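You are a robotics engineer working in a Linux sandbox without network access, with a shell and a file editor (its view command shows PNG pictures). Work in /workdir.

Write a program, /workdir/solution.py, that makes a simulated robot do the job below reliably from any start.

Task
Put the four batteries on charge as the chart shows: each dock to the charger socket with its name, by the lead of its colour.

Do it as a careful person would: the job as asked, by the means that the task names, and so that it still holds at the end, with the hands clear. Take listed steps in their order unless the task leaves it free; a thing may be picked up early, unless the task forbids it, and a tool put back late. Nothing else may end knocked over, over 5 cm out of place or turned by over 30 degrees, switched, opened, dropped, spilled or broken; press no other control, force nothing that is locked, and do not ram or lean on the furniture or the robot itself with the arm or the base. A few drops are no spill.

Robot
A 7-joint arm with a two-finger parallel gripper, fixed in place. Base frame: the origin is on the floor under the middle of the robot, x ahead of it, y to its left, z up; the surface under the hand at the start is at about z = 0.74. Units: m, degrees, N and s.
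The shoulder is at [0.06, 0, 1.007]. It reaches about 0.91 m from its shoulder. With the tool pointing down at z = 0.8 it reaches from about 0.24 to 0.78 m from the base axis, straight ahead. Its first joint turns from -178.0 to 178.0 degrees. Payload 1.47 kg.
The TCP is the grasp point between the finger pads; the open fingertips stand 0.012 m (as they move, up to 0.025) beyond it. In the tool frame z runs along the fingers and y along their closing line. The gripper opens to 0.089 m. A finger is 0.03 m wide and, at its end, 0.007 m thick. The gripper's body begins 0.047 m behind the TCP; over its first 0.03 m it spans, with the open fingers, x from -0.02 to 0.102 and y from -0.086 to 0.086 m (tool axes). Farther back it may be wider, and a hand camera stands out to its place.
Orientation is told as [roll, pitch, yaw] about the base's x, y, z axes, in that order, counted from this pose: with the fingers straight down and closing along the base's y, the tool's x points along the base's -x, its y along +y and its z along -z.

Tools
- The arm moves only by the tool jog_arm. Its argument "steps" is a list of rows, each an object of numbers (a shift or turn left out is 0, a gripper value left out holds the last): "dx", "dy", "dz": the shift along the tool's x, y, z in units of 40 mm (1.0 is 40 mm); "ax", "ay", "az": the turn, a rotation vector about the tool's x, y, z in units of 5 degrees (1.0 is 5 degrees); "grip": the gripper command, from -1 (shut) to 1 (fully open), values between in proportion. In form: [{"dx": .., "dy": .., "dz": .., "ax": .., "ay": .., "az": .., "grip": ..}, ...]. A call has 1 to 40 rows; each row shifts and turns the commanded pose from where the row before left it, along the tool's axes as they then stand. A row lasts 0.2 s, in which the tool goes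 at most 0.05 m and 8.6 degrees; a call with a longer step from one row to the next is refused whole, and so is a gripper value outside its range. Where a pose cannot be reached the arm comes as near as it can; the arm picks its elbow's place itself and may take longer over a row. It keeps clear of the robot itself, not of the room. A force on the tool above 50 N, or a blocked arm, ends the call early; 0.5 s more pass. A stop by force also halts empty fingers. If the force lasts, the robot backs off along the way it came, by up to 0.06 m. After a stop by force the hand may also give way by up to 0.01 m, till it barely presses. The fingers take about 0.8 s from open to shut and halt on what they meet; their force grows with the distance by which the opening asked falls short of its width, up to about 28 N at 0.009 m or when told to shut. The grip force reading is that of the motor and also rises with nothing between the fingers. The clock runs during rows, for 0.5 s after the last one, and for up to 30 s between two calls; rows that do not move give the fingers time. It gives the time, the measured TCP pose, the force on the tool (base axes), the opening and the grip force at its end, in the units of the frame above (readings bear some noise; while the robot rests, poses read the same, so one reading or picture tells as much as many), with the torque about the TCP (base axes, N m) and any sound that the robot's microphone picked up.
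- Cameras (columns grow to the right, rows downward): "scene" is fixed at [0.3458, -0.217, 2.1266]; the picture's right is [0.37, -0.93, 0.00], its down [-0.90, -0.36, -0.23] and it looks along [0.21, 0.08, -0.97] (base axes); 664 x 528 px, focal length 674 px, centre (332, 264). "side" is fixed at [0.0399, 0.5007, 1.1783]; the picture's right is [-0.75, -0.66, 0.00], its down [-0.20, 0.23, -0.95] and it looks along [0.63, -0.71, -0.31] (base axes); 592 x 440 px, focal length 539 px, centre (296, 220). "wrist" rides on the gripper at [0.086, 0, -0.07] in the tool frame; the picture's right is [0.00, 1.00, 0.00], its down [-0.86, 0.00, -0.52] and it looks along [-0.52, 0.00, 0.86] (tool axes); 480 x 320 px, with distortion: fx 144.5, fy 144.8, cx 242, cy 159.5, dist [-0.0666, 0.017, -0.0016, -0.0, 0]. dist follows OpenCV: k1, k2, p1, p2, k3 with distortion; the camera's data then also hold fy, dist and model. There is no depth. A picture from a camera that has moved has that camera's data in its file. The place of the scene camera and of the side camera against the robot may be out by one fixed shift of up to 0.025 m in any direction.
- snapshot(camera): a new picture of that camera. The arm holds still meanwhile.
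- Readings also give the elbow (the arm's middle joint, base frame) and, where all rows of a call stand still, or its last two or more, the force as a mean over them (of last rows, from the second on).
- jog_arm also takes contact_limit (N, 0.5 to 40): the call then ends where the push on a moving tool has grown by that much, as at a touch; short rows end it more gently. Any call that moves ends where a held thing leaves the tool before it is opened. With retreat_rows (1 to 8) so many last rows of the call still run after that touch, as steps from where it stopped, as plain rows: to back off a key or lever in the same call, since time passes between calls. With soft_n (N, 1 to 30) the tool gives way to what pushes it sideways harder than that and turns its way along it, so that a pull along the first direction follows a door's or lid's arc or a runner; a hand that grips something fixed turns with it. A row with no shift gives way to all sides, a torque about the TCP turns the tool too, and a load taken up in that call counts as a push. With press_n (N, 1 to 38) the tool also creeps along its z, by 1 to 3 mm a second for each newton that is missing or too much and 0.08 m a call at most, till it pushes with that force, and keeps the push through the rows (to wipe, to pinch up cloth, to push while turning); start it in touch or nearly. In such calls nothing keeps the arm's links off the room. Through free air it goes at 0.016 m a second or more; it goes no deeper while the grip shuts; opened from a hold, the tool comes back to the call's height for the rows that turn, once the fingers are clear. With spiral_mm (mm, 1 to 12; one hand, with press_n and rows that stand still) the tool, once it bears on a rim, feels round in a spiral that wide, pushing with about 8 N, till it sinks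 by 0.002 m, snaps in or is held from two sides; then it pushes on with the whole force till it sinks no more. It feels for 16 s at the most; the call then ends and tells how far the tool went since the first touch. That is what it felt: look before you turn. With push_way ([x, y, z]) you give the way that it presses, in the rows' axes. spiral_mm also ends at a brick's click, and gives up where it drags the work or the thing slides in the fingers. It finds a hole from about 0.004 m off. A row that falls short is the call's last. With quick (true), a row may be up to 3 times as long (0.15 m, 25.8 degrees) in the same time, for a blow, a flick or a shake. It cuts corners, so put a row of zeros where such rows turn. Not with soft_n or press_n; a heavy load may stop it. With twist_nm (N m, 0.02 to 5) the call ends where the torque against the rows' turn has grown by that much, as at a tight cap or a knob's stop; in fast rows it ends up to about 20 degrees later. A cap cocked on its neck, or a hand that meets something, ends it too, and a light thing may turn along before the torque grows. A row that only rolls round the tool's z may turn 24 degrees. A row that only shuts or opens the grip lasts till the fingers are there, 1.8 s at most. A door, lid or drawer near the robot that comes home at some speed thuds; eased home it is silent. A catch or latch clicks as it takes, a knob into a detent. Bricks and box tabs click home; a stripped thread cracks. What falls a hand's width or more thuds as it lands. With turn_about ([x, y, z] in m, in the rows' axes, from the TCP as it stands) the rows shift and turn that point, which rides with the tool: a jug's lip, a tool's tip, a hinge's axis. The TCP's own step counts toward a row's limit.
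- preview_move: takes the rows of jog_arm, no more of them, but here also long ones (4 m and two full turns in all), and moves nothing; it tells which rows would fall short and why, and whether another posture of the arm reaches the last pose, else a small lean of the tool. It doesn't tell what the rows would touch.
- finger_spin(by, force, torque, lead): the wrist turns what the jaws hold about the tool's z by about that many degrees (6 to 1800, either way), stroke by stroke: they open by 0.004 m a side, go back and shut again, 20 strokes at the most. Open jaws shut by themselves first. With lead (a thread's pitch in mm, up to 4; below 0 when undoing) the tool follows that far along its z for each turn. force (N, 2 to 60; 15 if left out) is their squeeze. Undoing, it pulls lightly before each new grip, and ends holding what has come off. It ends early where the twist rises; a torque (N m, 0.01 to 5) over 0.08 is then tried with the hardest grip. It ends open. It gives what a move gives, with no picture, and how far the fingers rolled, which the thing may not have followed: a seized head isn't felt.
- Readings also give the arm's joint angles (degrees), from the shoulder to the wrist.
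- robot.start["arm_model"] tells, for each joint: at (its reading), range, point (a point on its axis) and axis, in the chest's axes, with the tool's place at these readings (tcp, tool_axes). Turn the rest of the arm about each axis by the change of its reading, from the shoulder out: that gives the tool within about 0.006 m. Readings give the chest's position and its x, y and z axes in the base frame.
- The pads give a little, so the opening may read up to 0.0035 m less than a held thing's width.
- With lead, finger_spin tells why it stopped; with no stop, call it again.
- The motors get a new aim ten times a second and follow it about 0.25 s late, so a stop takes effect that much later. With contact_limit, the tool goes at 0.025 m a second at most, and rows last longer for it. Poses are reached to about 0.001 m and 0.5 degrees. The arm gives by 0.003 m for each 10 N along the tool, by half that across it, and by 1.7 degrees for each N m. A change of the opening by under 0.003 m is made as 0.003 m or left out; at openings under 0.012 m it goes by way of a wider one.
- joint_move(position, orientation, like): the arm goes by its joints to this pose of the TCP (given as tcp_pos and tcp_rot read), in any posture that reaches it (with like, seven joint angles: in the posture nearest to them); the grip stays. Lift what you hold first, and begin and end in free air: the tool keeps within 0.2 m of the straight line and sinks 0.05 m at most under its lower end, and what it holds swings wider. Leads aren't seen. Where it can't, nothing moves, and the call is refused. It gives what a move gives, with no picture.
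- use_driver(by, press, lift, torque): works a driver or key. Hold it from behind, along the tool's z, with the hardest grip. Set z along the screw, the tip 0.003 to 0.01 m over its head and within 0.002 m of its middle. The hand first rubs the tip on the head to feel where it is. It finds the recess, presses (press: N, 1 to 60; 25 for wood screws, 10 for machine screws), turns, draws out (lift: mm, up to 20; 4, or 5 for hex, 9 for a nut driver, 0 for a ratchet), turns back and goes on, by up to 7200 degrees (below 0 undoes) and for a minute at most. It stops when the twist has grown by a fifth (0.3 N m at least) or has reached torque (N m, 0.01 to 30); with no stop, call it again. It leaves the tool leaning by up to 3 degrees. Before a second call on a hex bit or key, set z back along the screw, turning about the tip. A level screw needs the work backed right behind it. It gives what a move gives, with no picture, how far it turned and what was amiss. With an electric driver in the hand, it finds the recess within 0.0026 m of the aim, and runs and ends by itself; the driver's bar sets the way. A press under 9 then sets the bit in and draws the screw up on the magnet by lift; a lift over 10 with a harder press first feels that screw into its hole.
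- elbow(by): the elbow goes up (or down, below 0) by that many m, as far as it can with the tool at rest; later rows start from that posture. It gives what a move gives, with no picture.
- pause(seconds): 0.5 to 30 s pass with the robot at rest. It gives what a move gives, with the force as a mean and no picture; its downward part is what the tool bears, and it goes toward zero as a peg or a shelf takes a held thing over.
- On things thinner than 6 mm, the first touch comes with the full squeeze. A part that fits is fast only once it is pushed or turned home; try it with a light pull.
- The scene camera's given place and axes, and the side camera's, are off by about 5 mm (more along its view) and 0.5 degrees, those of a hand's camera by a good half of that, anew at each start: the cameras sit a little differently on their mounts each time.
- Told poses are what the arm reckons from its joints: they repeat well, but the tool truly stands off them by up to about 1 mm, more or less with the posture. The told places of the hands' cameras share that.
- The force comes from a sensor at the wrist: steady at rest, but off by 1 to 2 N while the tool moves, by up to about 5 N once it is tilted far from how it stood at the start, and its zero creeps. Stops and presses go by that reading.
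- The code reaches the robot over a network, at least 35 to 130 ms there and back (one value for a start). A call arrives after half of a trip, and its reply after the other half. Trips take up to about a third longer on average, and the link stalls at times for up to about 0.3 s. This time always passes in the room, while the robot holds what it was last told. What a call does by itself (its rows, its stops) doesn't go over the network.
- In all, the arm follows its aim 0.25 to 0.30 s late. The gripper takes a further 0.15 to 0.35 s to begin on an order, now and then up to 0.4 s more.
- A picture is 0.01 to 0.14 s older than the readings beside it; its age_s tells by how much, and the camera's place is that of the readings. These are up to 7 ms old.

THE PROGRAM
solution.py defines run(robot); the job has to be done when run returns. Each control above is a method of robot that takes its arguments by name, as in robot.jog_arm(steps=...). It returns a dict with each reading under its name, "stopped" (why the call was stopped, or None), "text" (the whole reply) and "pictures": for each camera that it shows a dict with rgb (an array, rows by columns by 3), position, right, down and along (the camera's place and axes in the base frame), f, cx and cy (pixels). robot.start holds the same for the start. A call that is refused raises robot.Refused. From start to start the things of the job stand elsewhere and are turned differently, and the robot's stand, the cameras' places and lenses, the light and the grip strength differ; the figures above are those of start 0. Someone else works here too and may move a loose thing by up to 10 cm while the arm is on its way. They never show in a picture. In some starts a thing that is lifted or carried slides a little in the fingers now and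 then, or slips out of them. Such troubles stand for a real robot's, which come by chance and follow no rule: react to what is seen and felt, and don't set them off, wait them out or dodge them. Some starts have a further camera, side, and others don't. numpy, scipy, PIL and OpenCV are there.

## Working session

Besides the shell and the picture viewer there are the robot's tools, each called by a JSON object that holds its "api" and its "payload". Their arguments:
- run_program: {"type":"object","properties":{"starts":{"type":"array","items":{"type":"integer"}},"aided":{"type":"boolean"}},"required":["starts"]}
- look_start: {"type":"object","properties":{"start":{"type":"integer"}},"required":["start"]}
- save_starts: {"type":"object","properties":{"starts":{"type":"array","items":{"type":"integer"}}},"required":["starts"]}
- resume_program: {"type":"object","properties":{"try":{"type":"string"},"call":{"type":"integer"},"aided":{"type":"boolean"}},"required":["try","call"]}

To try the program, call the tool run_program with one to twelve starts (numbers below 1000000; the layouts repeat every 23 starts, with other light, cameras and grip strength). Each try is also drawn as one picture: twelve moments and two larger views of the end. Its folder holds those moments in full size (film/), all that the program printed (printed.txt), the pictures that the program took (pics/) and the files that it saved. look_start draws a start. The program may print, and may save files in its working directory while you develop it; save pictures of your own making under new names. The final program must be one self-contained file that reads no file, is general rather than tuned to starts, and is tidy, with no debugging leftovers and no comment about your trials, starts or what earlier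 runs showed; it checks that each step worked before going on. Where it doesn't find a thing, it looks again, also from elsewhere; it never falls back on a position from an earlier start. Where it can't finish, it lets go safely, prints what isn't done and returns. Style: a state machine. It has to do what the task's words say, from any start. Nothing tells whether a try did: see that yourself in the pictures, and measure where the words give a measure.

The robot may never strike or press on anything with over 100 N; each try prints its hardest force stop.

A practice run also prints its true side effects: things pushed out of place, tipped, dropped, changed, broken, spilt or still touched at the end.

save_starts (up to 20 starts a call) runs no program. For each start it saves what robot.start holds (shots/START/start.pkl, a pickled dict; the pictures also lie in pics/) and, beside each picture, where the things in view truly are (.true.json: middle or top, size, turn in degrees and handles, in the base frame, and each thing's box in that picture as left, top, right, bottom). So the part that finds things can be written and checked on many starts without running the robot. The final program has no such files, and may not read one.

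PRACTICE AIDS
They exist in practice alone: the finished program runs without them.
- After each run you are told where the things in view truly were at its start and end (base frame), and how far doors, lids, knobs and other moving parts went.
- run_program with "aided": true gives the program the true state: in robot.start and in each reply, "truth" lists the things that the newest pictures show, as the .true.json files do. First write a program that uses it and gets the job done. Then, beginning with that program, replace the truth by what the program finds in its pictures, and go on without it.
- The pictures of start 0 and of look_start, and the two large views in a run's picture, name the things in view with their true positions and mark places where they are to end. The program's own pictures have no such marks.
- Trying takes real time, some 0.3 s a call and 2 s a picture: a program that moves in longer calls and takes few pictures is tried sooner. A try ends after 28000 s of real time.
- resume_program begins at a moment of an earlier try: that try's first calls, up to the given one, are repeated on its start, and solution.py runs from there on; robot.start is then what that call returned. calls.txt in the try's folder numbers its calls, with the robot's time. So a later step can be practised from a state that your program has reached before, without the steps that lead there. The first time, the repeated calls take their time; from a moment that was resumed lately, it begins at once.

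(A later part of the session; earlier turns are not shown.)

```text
truly, at the end (base frame, m): red lead middle [0.515, -0.11, 0.744]; red plug middle [0.621, -0.125, 0.746], turned -116.0 degrees; red plug middle [0.597, -0.18, 0.746], turned -113.0 degrees; blue lead middle [0.544, 0.103, 0.743]; blue plug middle [0.646, 0.138, 0.746], turned -87.0 degrees; blue plug middle [0.649, 0.078, 0.746], turned -87.0 degrees; yellow lead middle [0.532, -0.281, 0.743]; yellow plug middle [0.632, -0.24, 0.746], turned -84.0 degrees; yellow plug middle [0.638, -0.3, 0.746], turned -84.0 degrees; green lead middle [0.484, -0.096, 0.744]; green plug middle [0.559, -0.018, 0.747], turned -59.0 degrees; green plug middle [0.588, -0.07, 0.747], turned -61.0 degrees; orange t-shirt middle [0.557, 0.274, 0.777], its own corners (two of the hem, then the upper outer ends) [[0.577, 0.219, 0.743], [0.54, 0.273, 0.741], [0.574, 0.367, 0.741], [0.607, 0.295, 0.741]], the middle of its top edge [0.574, 0.313, 0.793], 17% lying open
go [ 0.42 -0.1   1.03] -> [0.4201, -0.0998, 1.0306] [0.1, 0.1, 90.0] F [0.2, -0.2, -0.3] T [0.03, 0.04, 0.01] w 0.0889 0.0 [-69.9, -30.2, 43.9, 125.8, 20.8, 77.9, 55.3] t 3.2 None []
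go [0.5  0.   0.96] -> [0.4997, -0.0005, 0.9604] [0.1, 25.2, 179.8] F [0.2, -0.2, -0.3] T [0.06, 0.0, 0.0] w 0.0889 0.1 [-37.1, -25.0, 37.4, 146.8, 28.9, 30.7, -20.9] t 6.9 None []
go [ 0.555  -0.0896  0.87  ] -> [0.5559, -0.0896, 0.8698] [-0.1, 31.9, -179.9] F [0.3, -0.2, -0.3] T [0.07, 0.01, -0.01] w 0.0889 0.0 [-38.2, 4.3, 32.5, 143.2, 40.8, 1.9, -47.0] t 8.7 None []
go [0.585  0.0104 0.86  ] -> [0.585, 0.0109, 0.8608] [0.2, 19.9, 154.9] F [0.3, -0.6, -0.6] T [0.08, 0.02, 0.0] w 0.0889 0.0 [-2.6, 9.9, 5.2, 129.8, -24.8, 24.6, 48.6] t 10.6 None []
go [ 0.585  -0.1896  0.86  ] -> [0.5856, -0.1906, 0.8593] [-0.1, 20.1, -154.9] F [0.3, -0.2, -0.1] T [0.05, 0.04, 0.0] w 0.0889 0.1 [-40.6, 17.9, 17.9, 118.8, 18.5, 32.2, -64.0] t 13.2 None []
jaws 0.03 0.0304 0.1 15.2 [0.2, -0.2, -0.3]
go [ 0.595  -0.2096  0.81  ] -> [0.5959, -0.2089, 0.8101] [-0.2, 20.1, 179.9] F [0.0, 0.0, -0.5] T [0.03, -0.03, -0.01] w 0.0304 0.0 [-30.4, 23.7, 8.5, 121.1, 15.2, 17.5, -36.8] t 16.9 None []
go [ 0.595  -0.0896  0.8   ] -> [0.5942, -0.0897, 0.7988] [0.3, 25.0, -179.7] F [0.0, -0.4, -0.7] T [0.08, -0.05, 0.0] w 0.0304 0.2 [-17.6, 20.1, 9.4, 133.5, 16.3, 2.0, -25.9] t 18.4 None []
go [0.595  0.0304 0.81  ] -> [0.5952, 0.0302, 0.8112] [0.0, 20.0, -180.0] F [0.0, -0.2, -0.4] T [0.05, -0.03, 0.0] w 0.0304 0.1 [12.6, 17.6, -8.5, 131.6, 4.8, 11.0, 0.3] t 20.2 None []
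go [ 0.515  -0.0896  0.88  ] -> [0.5137, -0.0904, 0.8794] [-0.3, 12.0, 179.9] F [0.2, 0.0, -0.2] T [0.01, 0.04, -0.02] w 0.0304 0.0 [0.8, -1.2, -12.8, 137.8, 4.7, 31.8, -15.6] t 22.1 None []
go [ 0.5761 -0.1031  0.805 ] -> [0.5769, -0.1035, 0.8052] [-0.1, 19.9, 154.0] F [0.3, -0.3, -0.5] T [0.04, 0.01, -0.01] w 0.0304 0.0 [7.7, 18.0, -17.9, 133.0, -2.1, 10.8, 19.6] t 23.9 None []
go [ 0.5161 -0.0438  0.805 ] -> [0.5161, -0.0429, 0.8043] [0.3, 20.2, -149.2] F [0.6, -0.1, -0.6] T [0.06, 0.05, 0.01] w 0.0304 0.0 [-37.2, 9.5, 30.8, 143.4, 31.1, 14.2, -67.4] t 26.6 None []
go [ 0.55   -0.0896  0.88  ] -> [0.5512, -0.0897, 0.8804] [0.2, 19.9, -179.7] F [0.4, -0.2, -0.2] T [0.05, 0.02, -0.01] w 0.0304 0.1 [-30.6, 2.4, 19.8, 137.2, 7.8, 21.1, -18.1] t 28.4 None []

start 6: the program ran to its end; ended at 30 s after 26 calls; force stops 0; side effects: none; picture: runs/006_start6/film.png
truly, at the start (base frame, m): red lead middle [0.496, -0.191, 0.745]; red plug middle [0.586, -0.136, 0.747], turned -74.0 degrees; red plug middle [0.604, -0.187, 0.747], turned -74.0 degrees; blue lead middle [0.471, 0.124, 0.743]; blue plug middle [0.576, 0.096, 0.746], turned -121.0 degrees; blue plug middle [0.545, 0.045, 0.746], turned -121.0 degrees; yellow lead middle [0.562, -0.186, 0.743]; yellow plug middle [0.669, -0.196, 0.746], turned -114.0 degrees; yellow plug middle [0.647, -0.252, 0.746], turned -111.0 degrees; green lead middle [0.515, -0.021, 0.743]; green plug middle [0.622, -0.025, 0.746], turned -108.0 degrees; green plug middle [0.604, -0.082, 0.746], turned -108.0 degrees
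truly, at the end (base frame, m): red lead middle [0.496, -0.191, 0.745]; red plug middle [0.586, -0.136, 0.747], turned -74.0 degrees; red plug middle [0.604, -0.187, 0.747], turned -74.0 degrees; blue lead middle [0.471, 0.124, 0.743]; blue plug middle [0.576, 0.096, 0.746], turned -121.0 degrees; blue plug middle [0.545, 0.045, 0.746], turned -121.0 degrees; yellow lead middle [0.562, -0.186, 0.743]; yellow plug middle [0.669, -0.196, 0.746], turned -114.0 degrees; yellow plug middle [0.647, -0.252, 0.746], turned -111.0 degrees; green lead middle [0.515, -0.021, 0.743]; green plug middle [0.622, -0.025, 0.746], turned -108.0 degrees; green plug middle [0.604, -0.082, 0.746], turned -108.0 degrees; orange t-shirt middle [0.557, 0.274, 0.777], its own corners (two of the hem, then the upper outer ends) [[0.577, 0.219, 0.743], [0.54, 0.273, 0.741], [0.575, 0.366, 0.741], [0.607, 0.295, 0.741]], the middle of its top edge [0.574, 0.313, 0.793], 17% lying open
go [ 0.42 -0.1   1.03] -> [0.4197, -0.1003, 1.0294] [0.3, -0.1, 89.8] F [0.3, 0.0, 0.2] T [0.01, 0.04, 0.0] w 0.0887 0.0 [-63.5, -27.3, 39.4, 126.1, 17.4, 76.6, 58.6] t 3.2 None []
go [0.5  0.   0.96] -> [0.5007, 0.0006, 0.96] [0.0, 25.3, 179.9] F [0.1, -0.2, 0.2] T [0.03, 0.0, 0.02] w 0.0887 0.0 [-31.0, -23.1, 31.6, 147.1, 23.9, 29.2, -17.3] t 6.9 None []
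go [ 0.555  -0.0921  0.87  ] -> [0.5545, -0.0922, 0.8697] [0.1, 31.9, -179.8] F [0.4, 0.3, 0.1] T [-0.01, 0.03, -0.01] w 0.0887 0.0 [-30.4, 3.9, 24.6, 142.9, 44.0, 2.4, -49.9] t 8.7 None []
go [0.585  0.0079 0.86  ] -> [0.5852, 0.0083, 0.8601] [0.0, 20.3, 155.1] F [0.0, -0.2, 0.3] T [0.03, 0.01, 0.02] w 0.0887 0.1 [1.5, 9.8, 0.6, 130.3, -23.6, 23.5, 47.3] t 10.7 None []
go [ 0.585  -0.1921  0.86  ] -> [0.5847, -0.193, 0.8602] [-0.3, 19.9, -155.3] F [-0.4, 0.3, 0.2] T [-0.02, -0.03, -0.02] w 0.0887 0.1 [-34.3, 17.4, 11.0, 118.3, 21.8, 33.5, -66.1] t 13.3 None []
jaws 0.03 0.0296 0.0 15.4 [0.3, 0.0, 0.1]
go [ 0.595  -0.2121  0.81  ] -> [0.5951, -0.2123, 0.81] [0.0, 19.9, -179.8] F [0.2, -0.6, 0.1] T [0.06, 0.03, 0.03] w 0.0296 0.1 [-25.6, 23.7, 3.6, 120.5, 19.8, 18.5, -40.7] t 17.2 None []
go [ 0.595  -0.0921  0.8   ] -> [0.5944, -0.0918, 0.7998] [0.2, 24.7, -179.9] F [0.1, -0.7, -0.3] T [0.07, 0.0, 0.05] w 0.0296 0.0 [-14.3, 20.0, 6.6, 132.7, 22.4, 3.3, -30.8] t 19.0 None []
go [0.595  0.0279 0.81  ] -> [0.5954, 0.0277, 0.8101] [0.0, 20.2, -179.8] F [0.2, -0.3, 0.1] T [0.05, 0.03, 0.03] w 0.0296 0.1 [15.9, 18.0, -11.7, 131.6, 9.4, 10.8, -3.7] t 20.9 None []
go [ 0.515  -0.0921  0.88  ] -> [0.5146, -0.0925, 0.8798] [-0.3, 12.1, 179.8] F [0.4, 0.0, 0.2] T [0.0, 0.07, 0.01] w 0.0296 0.1 [5.9, -1.0, -18.1, 137.5, 4.7, 31.9, -15.8] t 22.9 None []
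go [ 0.5379 -0.1498  0.805 ] -> [0.5374, -0.1501, 0.8049] [0.3, 20.1, -163.9] F [0.3, -0.3, 0.1] T [0.05, 0.04, 0.02] w 0.0296 0.0 [-6.4, 14.7, -11.2, 133.6, 43.0, 19.7, -72.0] t 24.5 None []
go [0.5021 0.0708 0.805 ] -> [0.5028, 0.0708, 0.8059] [0.1, 20.0, 149.0] F [0.6, 0.0, 0.6] T [0.01, 0.08, -0.01] w 0.0296 0.0 [79.3, 16.4, -64.4, 145.6, -0.8, 13.7, 49.4] t 26.9 None []
go [ 0.5744 -0.0095  0.805 ] -> [0.5745, -0.0097, 0.8043] [-0.1, 19.7, 161.9] F [0.5, 0.2, 0.6] T [-0.01, 0.09, 0.0] w 0.0296 0.0 [34.0, 18.7, -31.9, 135.1, 12.1, 10.7, 11.6] t 28.6 None []
go [ 0.55   -0.0921  0.88  ] -> [0.5495, -0.0918, 0.8801] [0.0, 20.0, -179.8] F [0.4, 0.1, 0.7] T [-0.01, 0.09, 0.0] w 0.0296 0.0 [18.7, 2.4, -29.6, 137.3, 13.3, 21.4, -22.4] t 30.2 None []

start 7: the program ran to its end; ended at 28 s after 26 calls; force stops 0; side effects: none; picture: runs/006_start7/film.png
truly, at the start (base frame, m): red lead middle [0.568, -0.139, 0.744]; red plug middle [0.674, -0.118, 0.746], turned -95.0 degrees; red plug middle [0.668, -0.178, 0.746], turned -95.0 degrees; blue lead middle [0.466, 0.061, 0.743]; blue plug middle [0.566, 0.102, 0.746], turned -84.0 degrees; blue plug middle [0.572, 0.042, 0.746], turned -84.0 degrees; yellow lead middle [0.464, -0.289, 0.743]; yellow plug middle [0.549, -0.223, 0.746], turned -69.0 degrees; yellow plug middle [0.571, -0.279, 0.746], turned -69.0 degrees; green lead middle [0.539, -0.093, 0.744]; green plug middle [0.611, -0.013, 0.746], turned -57.0 degrees; green plug middle [0.643, -0.063, 0.747], turned -59.0 degrees
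truly, at the end (base frame, m): red lead middle [0.568, -0.139, 0.744]; red plug middle [0.674, -0.118, 0.746], turned -95.0 degrees; red plug middle [0.668, -0.178, 0.746], turned -95.0 degrees; blue lead middle [0.466, 0.061, 0.743]; blue plug middle [0.566, 0.102, 0.746], turned -84.0 degrees; blue plug middle [0.572, 0.042, 0.746], turned -84.0 degrees; yellow lead middle [0.464, -0.289, 0.743]; yellow plug middle [0.549, -0.223, 0.746], turned -69.0 degrees; yellow plug middle [0.571, -0.279, 0.746], turned -69.0 degrees; green lead middle [0.539, -0.093, 0.744]; green plug middle [0.611, -0.013, 0.746], turned -57.0 degrees; green plug middle [0.643, -0.063, 0.747], turned -59.0 degrees; orange t-shirt middle [0.557, 0.274, 0.777], its own corners (two of the hem, then the upper outer ends) [[0.577, 0.219, 0.743], [0.54, 0.273, 0.741], [0.574, 0.367, 0.741], [0.607, 0.295, 0.741]], the middle of its top edge [0.574, 0.313, 0.793], 17% lying open
go [ 0.42 -0.1   1.03] -> [0.4203, -0.1005, 1.0301] [0.1, 0.0, 90.0] F [0.3, 0.1, 0.4] T [-0.03, 0.05, 0.0] w 0.0889 0.0 [-31.0, -20.8, 13.2, 126.6, 4.8, 73.8, 70.1] t 3.2 None []
go [0.5  0.   0.96] -> [0.5, 0.0002, 0.9596] [-0.1, 25.2, -179.9] F [-0.1, 0.2, -0.5] T [-0.03, -0.04, 0.0] w 0.0889 0.0 [-5.8, -20.2, 5.9, 148.1, 4.4, 26.9, -3.3] t 6.7 None []
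go [ 0.555  -0.0912  0.87  ] -> [0.555, -0.0915, 0.8704] [0.1, 32.0, -179.9] F [0.4, 0.1, -0.2] T [0.0, 0.03, 0.0] w 0.0889 0.1 [2.1, 3.8, -7.2, 141.8, 51.5, 3.9, -55.5] t 8.3 None []
go [0.585  0.0088 0.86  ] -> [0.5846, 0.0086, 0.8602] [0.3, 20.2, 155.1] F [-0.2, 0.0, 0.1] T [0.0, -0.03, 0.01] w 0.0889 0.1 [37.7, 11.7, -35.0, 131.0, -8.7, 22.0, 36.7] t 10.1 None []
go [ 0.585  -0.1912  0.86  ] -> [0.5848, -0.1917, 0.8587] [-0.4, 20.1, -155.2] F [0.1, 0.2, -0.3] T [-0.01, -0.01, -0.01] w 0.0889 0.1 [-10.4, 17.9, -14.1, 117.5, 33.9, 36.5, -74.3] t 12.5 None []
jaws 0.03 0.0304 0.1 14.7 [0.2, 0.1, -0.1]
go [ 0.595  -0.2112  0.81  ] -> [0.5951, -0.211, 0.8097] [-0.2, 20.0, 180.0] F [0.4, 0.1, -0.4] T [-0.01, 0.03, 0.0] w 0.0304 0.0 [-5.5, 24.9, -16.5, 119.1, 38.2, 22.2, -53.2] t 16.2 None []
go [ 0.595  -0.0912  0.8   ] -> [0.5955, -0.0911, 0.7998] [0.2, 25.0, 179.9] F [-0.3, 0.0, -0.1] T [-0.01, -0.04, 0.02] w 0.0304 0.0 [2.5, 20.7, -7.9, 130.2, 45.4, 6.1, -48.4] t 17.9 None []
go [0.595  0.0288 0.81  ] -> [0.5944, 0.0285, 0.81] [0.2, 19.9, -179.7] F [0.6, 0.5, -0.1] T [-0.07, 0.08, -0.01] w 0.0304 0.1 [33.7, 20.2, -27.7, 130.5, 28.1, 13.2, -17.7] t 19.5 None []
go [ 0.515  -0.0912  0.88  ] -> [0.5147, -0.0915, 0.8801] [-0.1, 12.2, 180.0] F [0.5, 0.3, -0.2] T [-0.03, 0.07, -0.01] w 0.0304 0.1 [31.4, -1.5, -43.5, 137.6, 3.1, 31.7, -14.7] t 21.1 None []
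go [ 0.6242 -0.1136  0.805 ] -> [0.6241, -0.1132, 0.8043] [0.0, 19.8, 174.8] F [0.2, 0.7, -0.1] T [-0.09, 0.02, -0.02] w 0.0304 0.1 [17.3, 27.5, -27.6, 119.9, 40.5, 19.3, -36.8] t 22.7 None []
go [0.5223 0.0368 0.805 ] -> [0.5215, 0.0369, 0.8051] [0.0, 20.2, -174.2] F [0.0, 0.4, 0.2] T [-0.05, 0.0, -0.01] w 0.0304 0.2 [38.3, 10.0, -28.9, 145.8, 30.4, 6.1, -24.9] t 24.6 None []
go [ 0.5691 -0.0402  0.805 ] -> [0.5698, -0.0406, 0.8048] [-0.1, 19.9, -146.9] F [0.3, 0.5, -0.3] T [-0.06, 0.05, 0.0] w 0.0304 0.2 [12.6, 17.2, -18.6, 129.7, 46.1, 24.7, -78.4] t 26.3 None []
go [ 0.55   -0.0912  0.88  ] -> [0.5504, -0.0912, 0.8802] [0.2, 20.0, -179.7] F [0.1, 0.7, 0.6] T [-0.08, 0.03, -0.02] w 0.0304 0.1 [23.3, 2.7, -34.0, 137.2, 13.6, 21.4, -22.5] t 27.9 None []

start 8: the program ran to its end; ended at 28 s after 26 calls; force stops 0; side effects: none; picture: runs/006_start8/film.png
truly, at the start (base frame, m): red lead middle [0.479, -0.141, 0.743]; red plug middle [0.578, -0.1, 0.746], turned -84.0 degrees; red plug middle [0.585, -0.159, 0.746], turned -84.0 degrees; blue lead middle [0.522, 0.094, 0.743]; blue plug middle [0.627, 0.118, 0.746], turned -93.0 degrees; blue plug middle [0.624, 0.058, 0.746], turned -93.0 degrees; yellow lead middle [0.453, -0.267, 0.743]; yellow plug middle [0.546, -0.213, 0.746], turned -76.0 degrees; yellow plug middle [0.561, -0.271, 0.746], turned -76.0 degrees; green lead middle [0.562, -0.05, 0.743]; green plug middle [0.668, -0.049, 0.746], turned -103.0 degrees; green plug middle [0.655, -0.108, 0.746], turned -103.0 degrees; orange t-shirt middle [0.557, 0.274, 0.777], its own corners (two of the hem, then the upper outer ends) [[0.577, 0.219, 0.743], [0.54, 0.273, 0.741], [0.574, 0.367, 0.741], [0.607, 0.295, 0.741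]], the middle of its top edge [0.574, 0.313, 0.793], 17% lying open
truly, at the end (base frame, m): red lead middle [0.479, -0.141, 0.743]; red plug middle [0.578, -0.1, 0.746], turned -84.0 degrees; red plug middle [0.585, -0.159, 0.746], turned -84.0 degrees; blue lead middle [0.522, 0.094, 0.743]; blue plug middle [0.627, 0.118, 0.746], turned -93.0 degrees; blue plug middle [0.624, 0.058, 0.746], turned -93.0 degrees; yellow lead middle [0.453, -0.267, 0.743]; yellow plug middle [0.546, -0.213, 0.746], turned -76.0 degrees; yellow plug middle [0.561, -0.271, 0.746], turned -76.0 degrees; green lead middle [0.562, -0.05, 0.743]; green plug middle [0.668, -0.049, 0.746], turned -103.0 degrees; green plug middle [0.655, -0.108, 0.746], turned -103.0 degrees; orange t-shirt middle [0.557, 0.274, 0.777], its own corners (two of the hem, then the upper outer ends) [[0.577, 0.219, 0.743], [0.54, 0.273, 0.741], [0.574, 0.367, 0.741], [0.607, 0.295, 0.741]], the middle of its top edge [0.574, 0.313, 0.793], 17% lying open
-0.1, 0.2, 0.1] T [-0.04, -0.01, 0.0] w 0.0888 0.0 [68.0, -29.7, -42.6, 126.3, -20.2, 77.1, -55.9] t 3.2 None []
go [0.5  0.   0.96] -> [0.4999, -0.0002, 0.9594] [-0.1, 24.8, -179.9] F [-0.7, 0.3, -1.3] T [-0.06, -0.17, -0.03] w 0.0888 0.1 [36.4, -24.4, -36.7, 146.6, -27.7, 30.7, 20.0] t 6.9 None []
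go [ 0.555  -0.0905  0.87  ] -> [0.5552, -0.0904, 0.8708] [0.0, 32.3, -180.0] F [-0.2, 0.5, -1.8] T [-0.09, -0.16, -0.05] w 0.0888 0.0 [102.1, -7.9, -113.5, 146.2, 5.0, -1.0, -18.7] t 8.8 None []
go [0.585  0.0095 0.86  ] -> [0.5851, 0.0097, 0.8593] [0.0, 19.9, 155.0] F [-0.3, 0.3, -1.0] T [-0.07, -0.1, -0.02] w 0.0888 0.1 [147.4, -12.5, -144.8, 128.9, -36.3, 27.3, 56.5] t 10.6 None []
go [ 0.585  -0.1905  0.86  ] -> [0.5847, -0.1911, 0.8609] [0.1, 19.8, -155.0] F [-0.4, -0.1, -1.0] T [0.04, -0.1, -0.01] w 0.0888 0.0 [101.0, -30.2, -121.8, 118.9, -18.6, 32.5, -37.7] t 13.2 None []
jaws 0.03 0.0304 0.1 15.1 [-0.3, 0.1, -0.9]
go [ 0.595  -0.2105  0.81  ] -> [0.5959, -0.21, 0.8099] [-0.1, 20.0, -180.0] F [-0.7, 0.4, -1.1] T [-0.08, -0.13, -0.02] w 0.0304 0.0 [118.2, -30.2, -141.7, 120.2, -25.7, 19.2, -7.1] t 16.7 None []
go [ 0.595  -0.0905  0.8   ] -> [0.5947, -0.0904, 0.8007] [-0.1, 25.1, -180.0] F [-0.8, 0.1, -1.3] T [-0.05, -0.18, -0.02] w 0.0304 0.1 [138.8, -23.0, -153.8, 132.1, -31.6, 3.7, 12.2] t 18.2 None []
go [0.595  0.0295 0.81  ] -> [0.5951, 0.0292, 0.8092] [0.0, 20.1, 179.9] F [-0.7, 0.2, -1.0] T [-0.06, -0.15, -0.02] w 0.0304 0.1 [145.2, -22.5, -145.0, 128.8, -43.9, 16.5, 36.7] t 19.9 None []
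go [ 0.515  -0.0905  0.88  ] -> [0.515, -0.0907, 0.8801] [0.1, 11.9, 180.0] F [-0.3, 0.3, -0.8] T [-0.05, -0.05, -0.02] w 0.0304 0.0 [99.6, 2.8, -111.5, 137.3, 9.1, 32.3, -18.8] t 21.8 None []
go [ 0.5283 -0.1052  0.805 ] -> [0.529, -0.1047, 0.8051] [0.0, 20.0, -173.9] F [-0.5, 0.2, -1.1] T [-0.02, -0.12, -0.02] w 0.0304 0.1 [115.0, -16.8, -133.1, 141.9, -20.5, 9.0, -7.5] t 23.1 None []
go [0.5741 0.0606 0.805 ] -> [0.5731, 0.0604, 0.8049] [-0.1, 20.1, 177.0] F [-0.6, 0.2, -1.2] T [-0.05, -0.14, -0.01] w 0.0304 0.1 [150.6, -19.7, -147.1, 132.2, -47.9, 15.6, 47.8] t 25.0 None []
go [ 0.6193 -0.0378  0.805 ] -> [0.6195, -0.0381, 0.8052] [0.1, 19.9, 167.1] F [-0.8, 0.2, -0.9] T [-0.05, -0.14, -0.01] w 0.0304 0.0 [142.3, -26.6, -147.2, 122.4, -47.3, 20.5, 45.3] t 26.5 None []
go [ 0.55   -0.0905  0.88  ] -> [0.55, -0.0899, 0.8801] [0.1, 20.2, 179.8] F [-0.6, 0.4, -0.9] T [-0.07, -0.13, -0.03] w 0.0304 0.0 [94.7, -7.4, -106.5, 137.8, -7.8, 20.5, -6.2] t 27.9 None []

start 9: the program ran to its end; ended at 27 s after 24 calls; force stops 0; side effects: none; picture: runs/006_start9/film.png
truly, at the start (base frame, m): red lead middle [0.48, -0.061, 0.744]; red plug middle [0.574, -0.012, 0.746], turned -78.0 degrees; red plug middle [0.588, -0.065, 0.747], turned -78.0 degrees; blue lead middle [0.52, 0.254, 0.743]; blue plug middle [0.626, 0.236, 0.746], turned -116.0 degrees; blue plug middle [0.6, 0.182, 0.746], turned -116.0 degrees; yellow lead middle [0.469, -0.102, 0.744]; yellow plug middle [0.581, -0.146, 0.746], turned -120.0 degrees; yellow plug middle [0.504, -0.2, 0.746], turned -138.0 degrees; green lead middle [0.539, 0.025, 0.743]; green plug middle [0.635, 0.075, 0.746], turned -79.0 degrees; green plug middle [0.647, 0.016, 0.746], turned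 -79.0 degrees
truly, at the end (base frame, m): red lead middle [0.48, -0.061, 0.744]; red plug middle [0.574, -0.012, 0.746], turned -78.0 degrees; red plug middle [0.588, -0.065, 0.747], turned -78.0 degrees; blue lead middle [0.52, 0.254, 0.743]; blue plug middle [0.626, 0.236, 0.746], turned -116.0 degrees; blue plug middle [0.6, 0.182, 0.746], turned -116.0 degrees; yellow lead middle [0.469, -0.102, 0.744]; yellow plug middle [0.581, -0.146, 0.746], turned -120.0 degrees; yellow plug middle [0.504, -0.2, 0.746], turned -138.0 degrees; green lead middle [0.539, 0.025, 0.743]; green plug middle [0.635, 0.075, 0.746], turned -79.0 degrees; green plug middle [0.647, 0.016, 0.746], turned -79.0 degrees; orange t-shirt middle [0.557, 0.374, 0.777], its own corners (two of the hem, then the upper outer ends) [[0.577, 0.319, 0.743], [0.54, 0.373, 0.741], [0.574, 0.467, 0.741], [0.607, 0.395, 0.741]], the middle of its top edge [0.574, 0.413, 0.793], 17% lying open
go [ 0.42 -0.1   1.03] -> [0.4201, -0.0998, 1.0292] [-0.2, -0.1, 90.3] F [0.0, 0.0, -0.2] T [0.0, 0.0, 0.01] w 0.0889 0.0 [-87.2, -41.8, 53.6, 124.9, 32.8, 84.1, 44.0] t 3.2 None []
go [0.5  0.   0.96] -> [0.4996, -0.0011, 0.9598] [0.1, 24.9, 180.0] F [-0.1, 0.1, 0.0] T [-0.01, -0.01, 0.0] w 0.0889 0.1 [-54.5, -32.5, 52.9, 144.9, 44.9, 37.5, -32.7] t 6.9 None []
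go [0.555  0.0107 0.87  ] -> [0.5555, 0.0105, 0.8699] [-0.3, 32.1, 179.6] F [-0.2, 0.0, -0.1] T [-0.01, -0.02, 0.01] w 0.0889 0.1 [-93.9, -19.8, 102.8, 140.1, 75.5, 11.8, -56.4] t 8.8 None []
go [0.585  0.1108 0.86  ] -> [0.5845, 0.1117, 0.86] [0.4, 20.1, 155.4] F [-0.1, -0.1, -0.2] T [0.01, -0.02, 0.02] w 0.0889 0.0 [-91.3, -49.6, 100.9, 122.2, 55.5, 42.1, 4.8] t 10.5 None []
go [ 0.585  -0.0893  0.86  ] -> [0.5843, -0.0895, 0.8595] [-0.1, 19.9, -155.0] F [0.1, 0.0, 0.0] T [0.01, 0.01, 0.01] w 0.0889 0.1 [-131.4, -26.5, 115.0, 123.3, 58.2, 42.7, -79.3] t 13.1 None []
jaws 0.03 0.0304 0.1 15.3 [0.1, -0.1, -0.1]
go [ 0.595  -0.1092  0.81  ] -> [0.595, -0.1086, 0.8098] [0.1, 20.0, 179.9] F [0.4, 0.1, -0.1] T [-0.01, 0.05, 0.01] w 0.0304 0.1 [-132.8, -37.8, 119.1, 122.8, 70.9, 34.8, -61.8] t 16.9 None []
go [0.595  0.0107 0.8   ] -> [0.5947, 0.0102, 0.8002] [-0.2, 25.0, 179.9] F [-0.1, -0.2, -0.1] T [0.02, -0.01, 0.01] w 0.0304 0.0 [-118.6, -35.7, 123.4, 127.4, 79.7, 22.5, -56.5] t 18.6 None []
go [0.595  0.1307 0.81  ] -> [0.5956, 0.1308, 0.8097] [0.2, 20.2, -179.9] F [0.0, 0.0, -0.1] T [0.01, 0.0, 0.01] w 0.0304 0.0 [-103.7, -41.2, 118.5, 122.5, 63.2, 29.1, -27.2] t 20.6 None []
go [0.515  0.0107 0.88  ] -> [0.5141, 0.0108, 0.8797] [-0.1, 12.0, 179.9] F [0.0, -0.1, -0.2] T [0.02, -0.01, 0.01] w 0.0304 0.1 [-84.6, -28.4, 84.5, 136.8, 44.5, 41.9, -30.5] t 22.5 None []
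go [ 0.5251 -0.0224  0.805 ] -> [0.5257, -0.0234, 0.8051] [0.1, 19.7, -167.9] F [0.0, -0.2, 0.0] T [0.03, 0.0, 0.01] w 0.0304 0.1 [-118.4, -20.2, 119.5, 139.7, 65.4, 21.5, -66.6] t 24.1 None []
go [0.5859 0.0655 0.805 ] -> [0.5857, 0.066, 0.8054] [0.0, 20.2, -169.0] F [-0.1, -0.3, 0.0] T [0.04, -0.01, 0.01] w 0.0304 0.0 [-116.2, -31.3, 125.4, 127.4, 64.8, 25.1, -51.2] t 25.6 None []
go [0.55   0.0107 0.88  ] -> [0.5503, 0.0105, 0.8797] [-0.3, 19.8, 179.8] F [0.2, -0.1, 0.0] T [0.01, 0.02, 0.0] w 0.0304 0.1 [-91.4, -23.0, 93.5, 136.2, 46.8, 29.4, -32.2] t 27.0 None []

start 10: the program ran to its end; ended at 31 s after 28 calls; force stops 0; side effects: none; picture: runs/006_start10/film.png
truly, at the start (base frame, m): red lead middle [0.565, -0.228, 0.744]; red plug middle [0.643, -0.153, 0.746], turned -62.0 degrees; red plug middle [0.671, -0.207, 0.746], turned -63.0 degrees; blue lead middle [0.555, 0.08, 0.743]; blue plug middle [0.648, 0.135, 0.746], turned -75.0 degrees; blue plug middle [0.663, 0.077, 0.746], turned -75.0 degrees; yellow lead middle [0.489, -0.215, 0.743]; yellow plug middle [0.578, -0.154, 0.746], turned -72.0 degrees; yellow plug middle [0.597, -0.211, 0.746], turned -72.0 degrees; green lead middle [0.515, -0.005, 0.743]; green plug middle [0.623, -0.001, 0.746], turned -104.0 degrees; green plug middle [0.608, -0.059, 0.746], turned -104.0 degrees; orange t-shirt middle [0.557, 0.274, 0.777], its own corners (two of the hem, then the upper outer ends) [[0.577, 0.219, 0.743], [0.54, 0.273, 0.741], [0.574, 0.367, 0.741], [0.607, 0.295, 0.741]], the middle of its top edge [0.574, 0.313, 0.793], 17% lying open
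truly, at the end (base frame, m): red lead middle [0.565, -0.228, 0.744]; red plug middle [0.643, -0.153, 0.746], turned -62.0 degrees; red plug middle [0.671, -0.207, 0.746], turned -63.0 degrees; blue lead middle [0.555, 0.08, 0.743]; blue plug middle [0.648, 0.135, 0.746], turned -75.0 degrees; blue plug middle [0.663, 0.077, 0.746], turned -75.0 degrees; yellow lead middle [0.489, -0.215, 0.743]; yellow plug middle [0.578, -0.154, 0.746], turned -72.0 degrees; yellow plug middle [0.597, -0.211, 0.746], turned -72.0 degrees; green lead middle [0.515, -0.005, 0.743]; green plug middle [0.623, -0.001, 0.746], turned -104.0 degrees; green plug middle [0.608, -0.059, 0.746], turned -104.0 degrees; orange t-shirt middle [0.557, 0.274, 0.777], its own corners (two of the hem, then the upper outer ends) [[0.577, 0.219, 0.743], [0.54, 0.273, 0.741], [0.574, 0.367, 0.741], [0.607, 0.295, 0.741]], the middle of its top edge [0.574, 0.313, 0.793], 17% lying open
0.96] -> [0.5008, -0.0009, 0.9608] [0.1, 25.1, 179.7] F [-0.1, -0.1, 0.4] T [0.01, 0.01, 0.01] w 0.0889 0.1 [-0.3, -20.0, 0.3, 147.7, -0.2, 27.2, 0.3] t 6.8 None []
go [ 0.555  -0.0716  0.87  ] -> [0.5551, -0.0717, 0.8695] [0.2, 32.0, -179.5] F [0.1, -0.1, -0.2] T [0.01, -0.02, 0.01] w 0.0889 0.0 [10.4, 3.6, -12.8, 142.8, 50.4, 2.6, -52.3] t 8.5 None []
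go [0.585  0.0284 0.86  ] -> [0.5855, 0.0294, 0.8607] [0.0, 20.2, 154.9] F [0.1, -0.3, -0.4] T [0.02, -0.01, 0.02] w 0.0889 0.0 [41.8, 12.3, -36.8, 130.5, -8.2, 22.5, 39.0] t 10.4 None []
go [ 0.585  -0.1716  0.86  ] -> [0.5843, -0.1725, 0.8587] [-0.2, 20.1, -154.9] F [0.0, -0.1, 0.0] T [0.01, 0.0, 0.0] w 0.0889 0.1 [-6.5, 16.7, -15.8, 119.5, 34.4, 35.2, -73.2] t 12.8 None []
jaws 0.03 0.0304 0.1 14.7 [0.0, 0.0, 0.1]
go [ 0.595  -0.1916  0.81  ] -> [0.5954, -0.1922, 0.8105] [-0.2, 19.8, 179.7] F [-0.1, -0.3, -0.1] T [0.03, -0.02, 0.01] w 0.0304 0.1 [0.3, 24.3, -20.4, 120.5, 40.1, 22.0, -52.3] t 16.3 None []
go [ 0.595  -0.0716  0.8   ] -> [0.5945, -0.0708, 0.799] [0.2, 25.0, -179.8] F [0.0, -0.3, 0.1] T [0.04, 0.01, 0.02] w 0.0304 0.1 [8.5, 20.7, -11.2, 130.8, 47.9, 5.7, -48.0] t 17.9 None []
go [0.595  0.0484 0.81  ] -> [0.5952, 0.0476, 0.8108] [0.0, 20.3, 179.8] F [0.2, -0.2, -0.1] T [0.02, 0.02, 0.01] w 0.0304 0.0 [37.6, 20.8, -29.4, 130.3, 28.1, 12.8, -14.6] t 19.5 None []
go [ 0.515  -0.0716  0.88  ] -> [0.5153, -0.0716, 0.879] [0.0, 12.1, -179.9] F [-0.3, -0.2, -0.3] T [0.02, -0.05, 0.01] w 0.0304 0.0 [36.3, -2.2, -45.9, 138.3, 0.9, 31.3, -10.5] t 21.3 None []
go [ 0.5989 -0.1765  0.805 ] -> [0.5992, -0.1769, 0.805] [0.1, 19.9, -152.0] F [-0.1, -0.2, 0.2] T [0.01, -0.02, 0.0] w 0.0304 0.0 [8.1, 29.2, -31.7, 114.5, 52.6, 37.6, -88.6] t 23.2 None []
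go [0.6147 0.0641 0.805 ] -> [0.614, 0.0648, 0.8058] [-0.1, 19.9, -164.9] F [0.0, -0.3, -0.3] T [0.03, -0.02, 0.02] w 0.0304 0.0 [40.2, 25.9, -32.2, 123.2, 46.3, 19.9, -44.0] t 25.5 None []
go [ 0.5494 -0.2265  0.805 ] -> [0.5484, -0.2265, 0.8043] [0.1, 20.1, -162.2] F [0.0, -0.1, -0.3] T [0.02, -0.02, 0.01] w 0.0304 0.1 [6.3, 25.1, -35.1, 121.8, 55.2, 34.0, -88.2] t 28.1 None []
go [ 0.5595 -0.0469  0.805 ] -> [0.5601, -0.046, 0.8058] [-0.3, 20.0, 165.8] F [-0.1, -0.3, -0.1] T [0.04, -0.03, 0.02] w 0.0304 0.1 [47.6, 21.8, -47.1, 135.6, 45.1, 13.5, -23.3] t 29.9 None []
go [ 0.55   -0.0716  0.88  ] -> [0.5501, -0.0716, 0.8797] [0.1, 19.7, -179.6] F [0.1, -0.3, -0.1] T [0.04, 0.0, 0.02] w 0.0304 0.0 [58.4, 4.5, -66.5, 137.6, 18.0, 22.0, -23.3] t 31.2 None []

start 11: the program ran to its end; ended at 30 s after 26 calls; force stops 0; side effects: none; picture: runs/006_start11/film.png
truly, at the start (base frame, m): red lead middle [0.497, -0.211, 0.744]; red plug middle [0.577, -0.137, 0.747], turned -61.0 degrees; red plug middle [0.601, -0.192, 0.746], turned -67.0 degrees; blue lead middle [0.505, 0.1, 0.743]; blue plug middle [0.609, 0.131, 0.746], turned -89.0 degrees; blue plug middle [0.609, 0.071, 0.746], turned -89.0 degrees; yellow lead middle [0.553, -0.231, 0.744]; yellow plug middle [0.658, -0.26, 0.746], turned -122.0 degrees; yellow plug middle [0.623, -0.311, 0.746], turned -119.0 degrees; green lead middle [0.558, -0.129, 0.743]; green plug middle [0.644, -0.066, 0.746], turned -70.0 degrees; green plug middle [0.665, -0.122, 0.746], turned -70.0 degrees
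truly, at the end (base frame, m): red lead middle [0.497, -0.211, 0.744]; red plug middle [0.577, -0.137, 0.747], turned -61.0 degrees; red plug middle [0.601, -0.192, 0.746], turned -67.0 degrees; blue lead middle [0.505, 0.1, 0.743]; blue plug middle [0.609, 0.131, 0.746], turned -89.0 degrees; blue plug middle [0.609, 0.071, 0.746], turned -89.0 degrees; yellow lead middle [0.553, -0.231, 0.744]; yellow plug middle [0.658, -0.26, 0.746], turned -122.0 degrees; yellow plug middle [0.623, -0.311, 0.746], turned -119.0 degrees; green lead middle [0.558, -0.129, 0.743]; green plug middle [0.644, -0.066, 0.746], turned -70.0 degrees; green plug middle [0.665, -0.122, 0.746], turned -70.0 degrees; orange t-shirt middle [0.557, 0.274, 0.777], its own corners (two of the hem, then the upper outer ends) [[0.577, 0.219, 0.743], [0.54, 0.273, 0.741], [0.575, 0.366, 0.741], [0.607, 0.295, 0.741]], the middle of its top edge [0.574, 0.313, 0.793], 17% lying open
 0.42 -0.1   1.03] -> [0.4204, -0.0997, 1.0293] [-0.1, 0.5, 90.2] F [-0.1, -0.1, -0.2] T [0.01, -0.02, 0.0] w 0.0889 0.1 [-25.8, -20.8, 9.0, 127.2, 2.9, 73.1, 71.7] t 3.2 None []
go [0.5  0.   0.96] -> [0.4998, -0.0004, 0.9609] [-0.2, 25.1, 179.8] F [-0.2, 0.0, 0.0] T [-0.01, -0.01, 0.02] w 0.0889 0.0 [-1.8, -20.3, 1.7, 147.9, 1.7, 27.2, -1.3] t 6.8 None []
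go [ 0.555  -0.1107  0.87  ] -> [0.5547, -0.1109, 0.8697] [0.1, 31.7, -180.0] F [-0.5, 0.0, 0.2] T [0.0, -0.04, 0.02] w 0.0889 0.0 [7.2, 4.6, -15.0, 140.3, 54.3, 6.2, -60.2] t 8.4 None []
go [ 0.585  -0.0107  0.86  ] -> [0.5854, -0.0099, 0.8606] [0.0, 20.3, 155.0] F [-0.3, 0.1, -0.1] T [-0.03, -0.05, 0.03] w 0.0889 0.1 [43.7, 13.0, -43.0, 131.4, -1.5, 21.0, 29.1] t 10.1 None []
go [ 0.585  -0.2108  0.86  ] -> [0.5849, -0.2122, 0.8593] [-0.2, 20.1, -155.0] F [-0.2, 0.0, -0.1] T [-0.01, -0.02, 0.0] w 0.0889 0.1 [-8.0, 19.8, -19.2, 115.0, 36.5, 38.8, -77.8] t 12.5 None []
jaws 0.03 0.03 0.0 14.4 [0.1, 0.2, -0.3]
go [ 0.595  -0.2308  0.81  ] -> [0.5951, -0.23, 0.8091] [0.0, 20.0, 179.9] F [0.0, -0.2, -0.1] T [0.04, -0.01, 0.03] w 0.03 0.1 [-1.6, 27.2, -23.0, 116.6, 43.8, 25.2, -58.5] t 15.9 None []
go [ 0.595  -0.1107  0.8   ] -> [0.5949, -0.1113, 0.7999] [-0.1, 24.8, 180.0] F [-0.1, -0.4, -0.1] T [0.05, -0.02, 0.04] w 0.03 0.1 [5.8, 21.7, -13.7, 128.2, 52.6, 9.6, -56.5] t 17.5 None []
go [0.595  0.0093 0.81  ] -> [0.5946, 0.0096, 0.81] [0.3, 20.4, -179.9] F [-0.4, -0.1, 0.0] T [0.01, -0.05, 0.02] w 0.03 0.0 [32.6, 20.3, -28.4, 130.6, 32.0, 12.8, -22.9] t 19.3 None []
go [ 0.515  -0.1107  0.88  ] -> [0.5152, -0.1117, 0.8799] [-0.2, 11.8, -179.8] F [-0.1, 0.0, -0.1] T [0.0, -0.01, 0.01] w 0.03 0.1 [30.3, 0.0, -45.0, 136.1, 5.9, 32.7, -19.6] t 21.3 None []
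go [ 0.5333 -0.1612  0.805 ] -> [0.5337, -0.1614, 0.8046] [-0.1, 20.1, -151.0] F [-0.1, -0.1, -0.1] T [0.02, -0.01, 0.02] w 0.03 0.0 [12.4, 19.1, -34.8, 129.0, 53.5, 32.8, -94.0] t 23.1 None []
go [ 0.6156 -0.2335  0.805 ] -> [0.6158, -0.2335, 0.8057] [0.0, 19.9, 147.7] F [-0.4, -0.2, 0.0] T [0.02, -0.06, 0.04] w 0.03 0.0 [23.9, 40.5, -48.2, 111.9, 53.0, 27.9, -24.6] t 25.8 None []
go [ 0.618  -0.1391  0.805 ] -> [0.6173, -0.1388, 0.8048] [0.4, 20.1, -159.9] F [0.2, 0.0, -0.3] T [0.01, 0.02, 0.02] w 0.03 0.3 [14.4, 29.2, -31.9, 115.8, 53.4, 31.9, -76.6] t 28.2 None []
go [ 0.55   -0.1107  0.88  ] -> [0.5498, -0.111, 0.8794] [-0.2, 19.8, -179.8] F [-0.4, -0.4, -0.1] T [0.06, -0.04, 0.03] w 0.03 0.0 [39.3, 5.2, -52.3, 135.6, 22.0, 23.2, -31.4] t 29.6 None []
```

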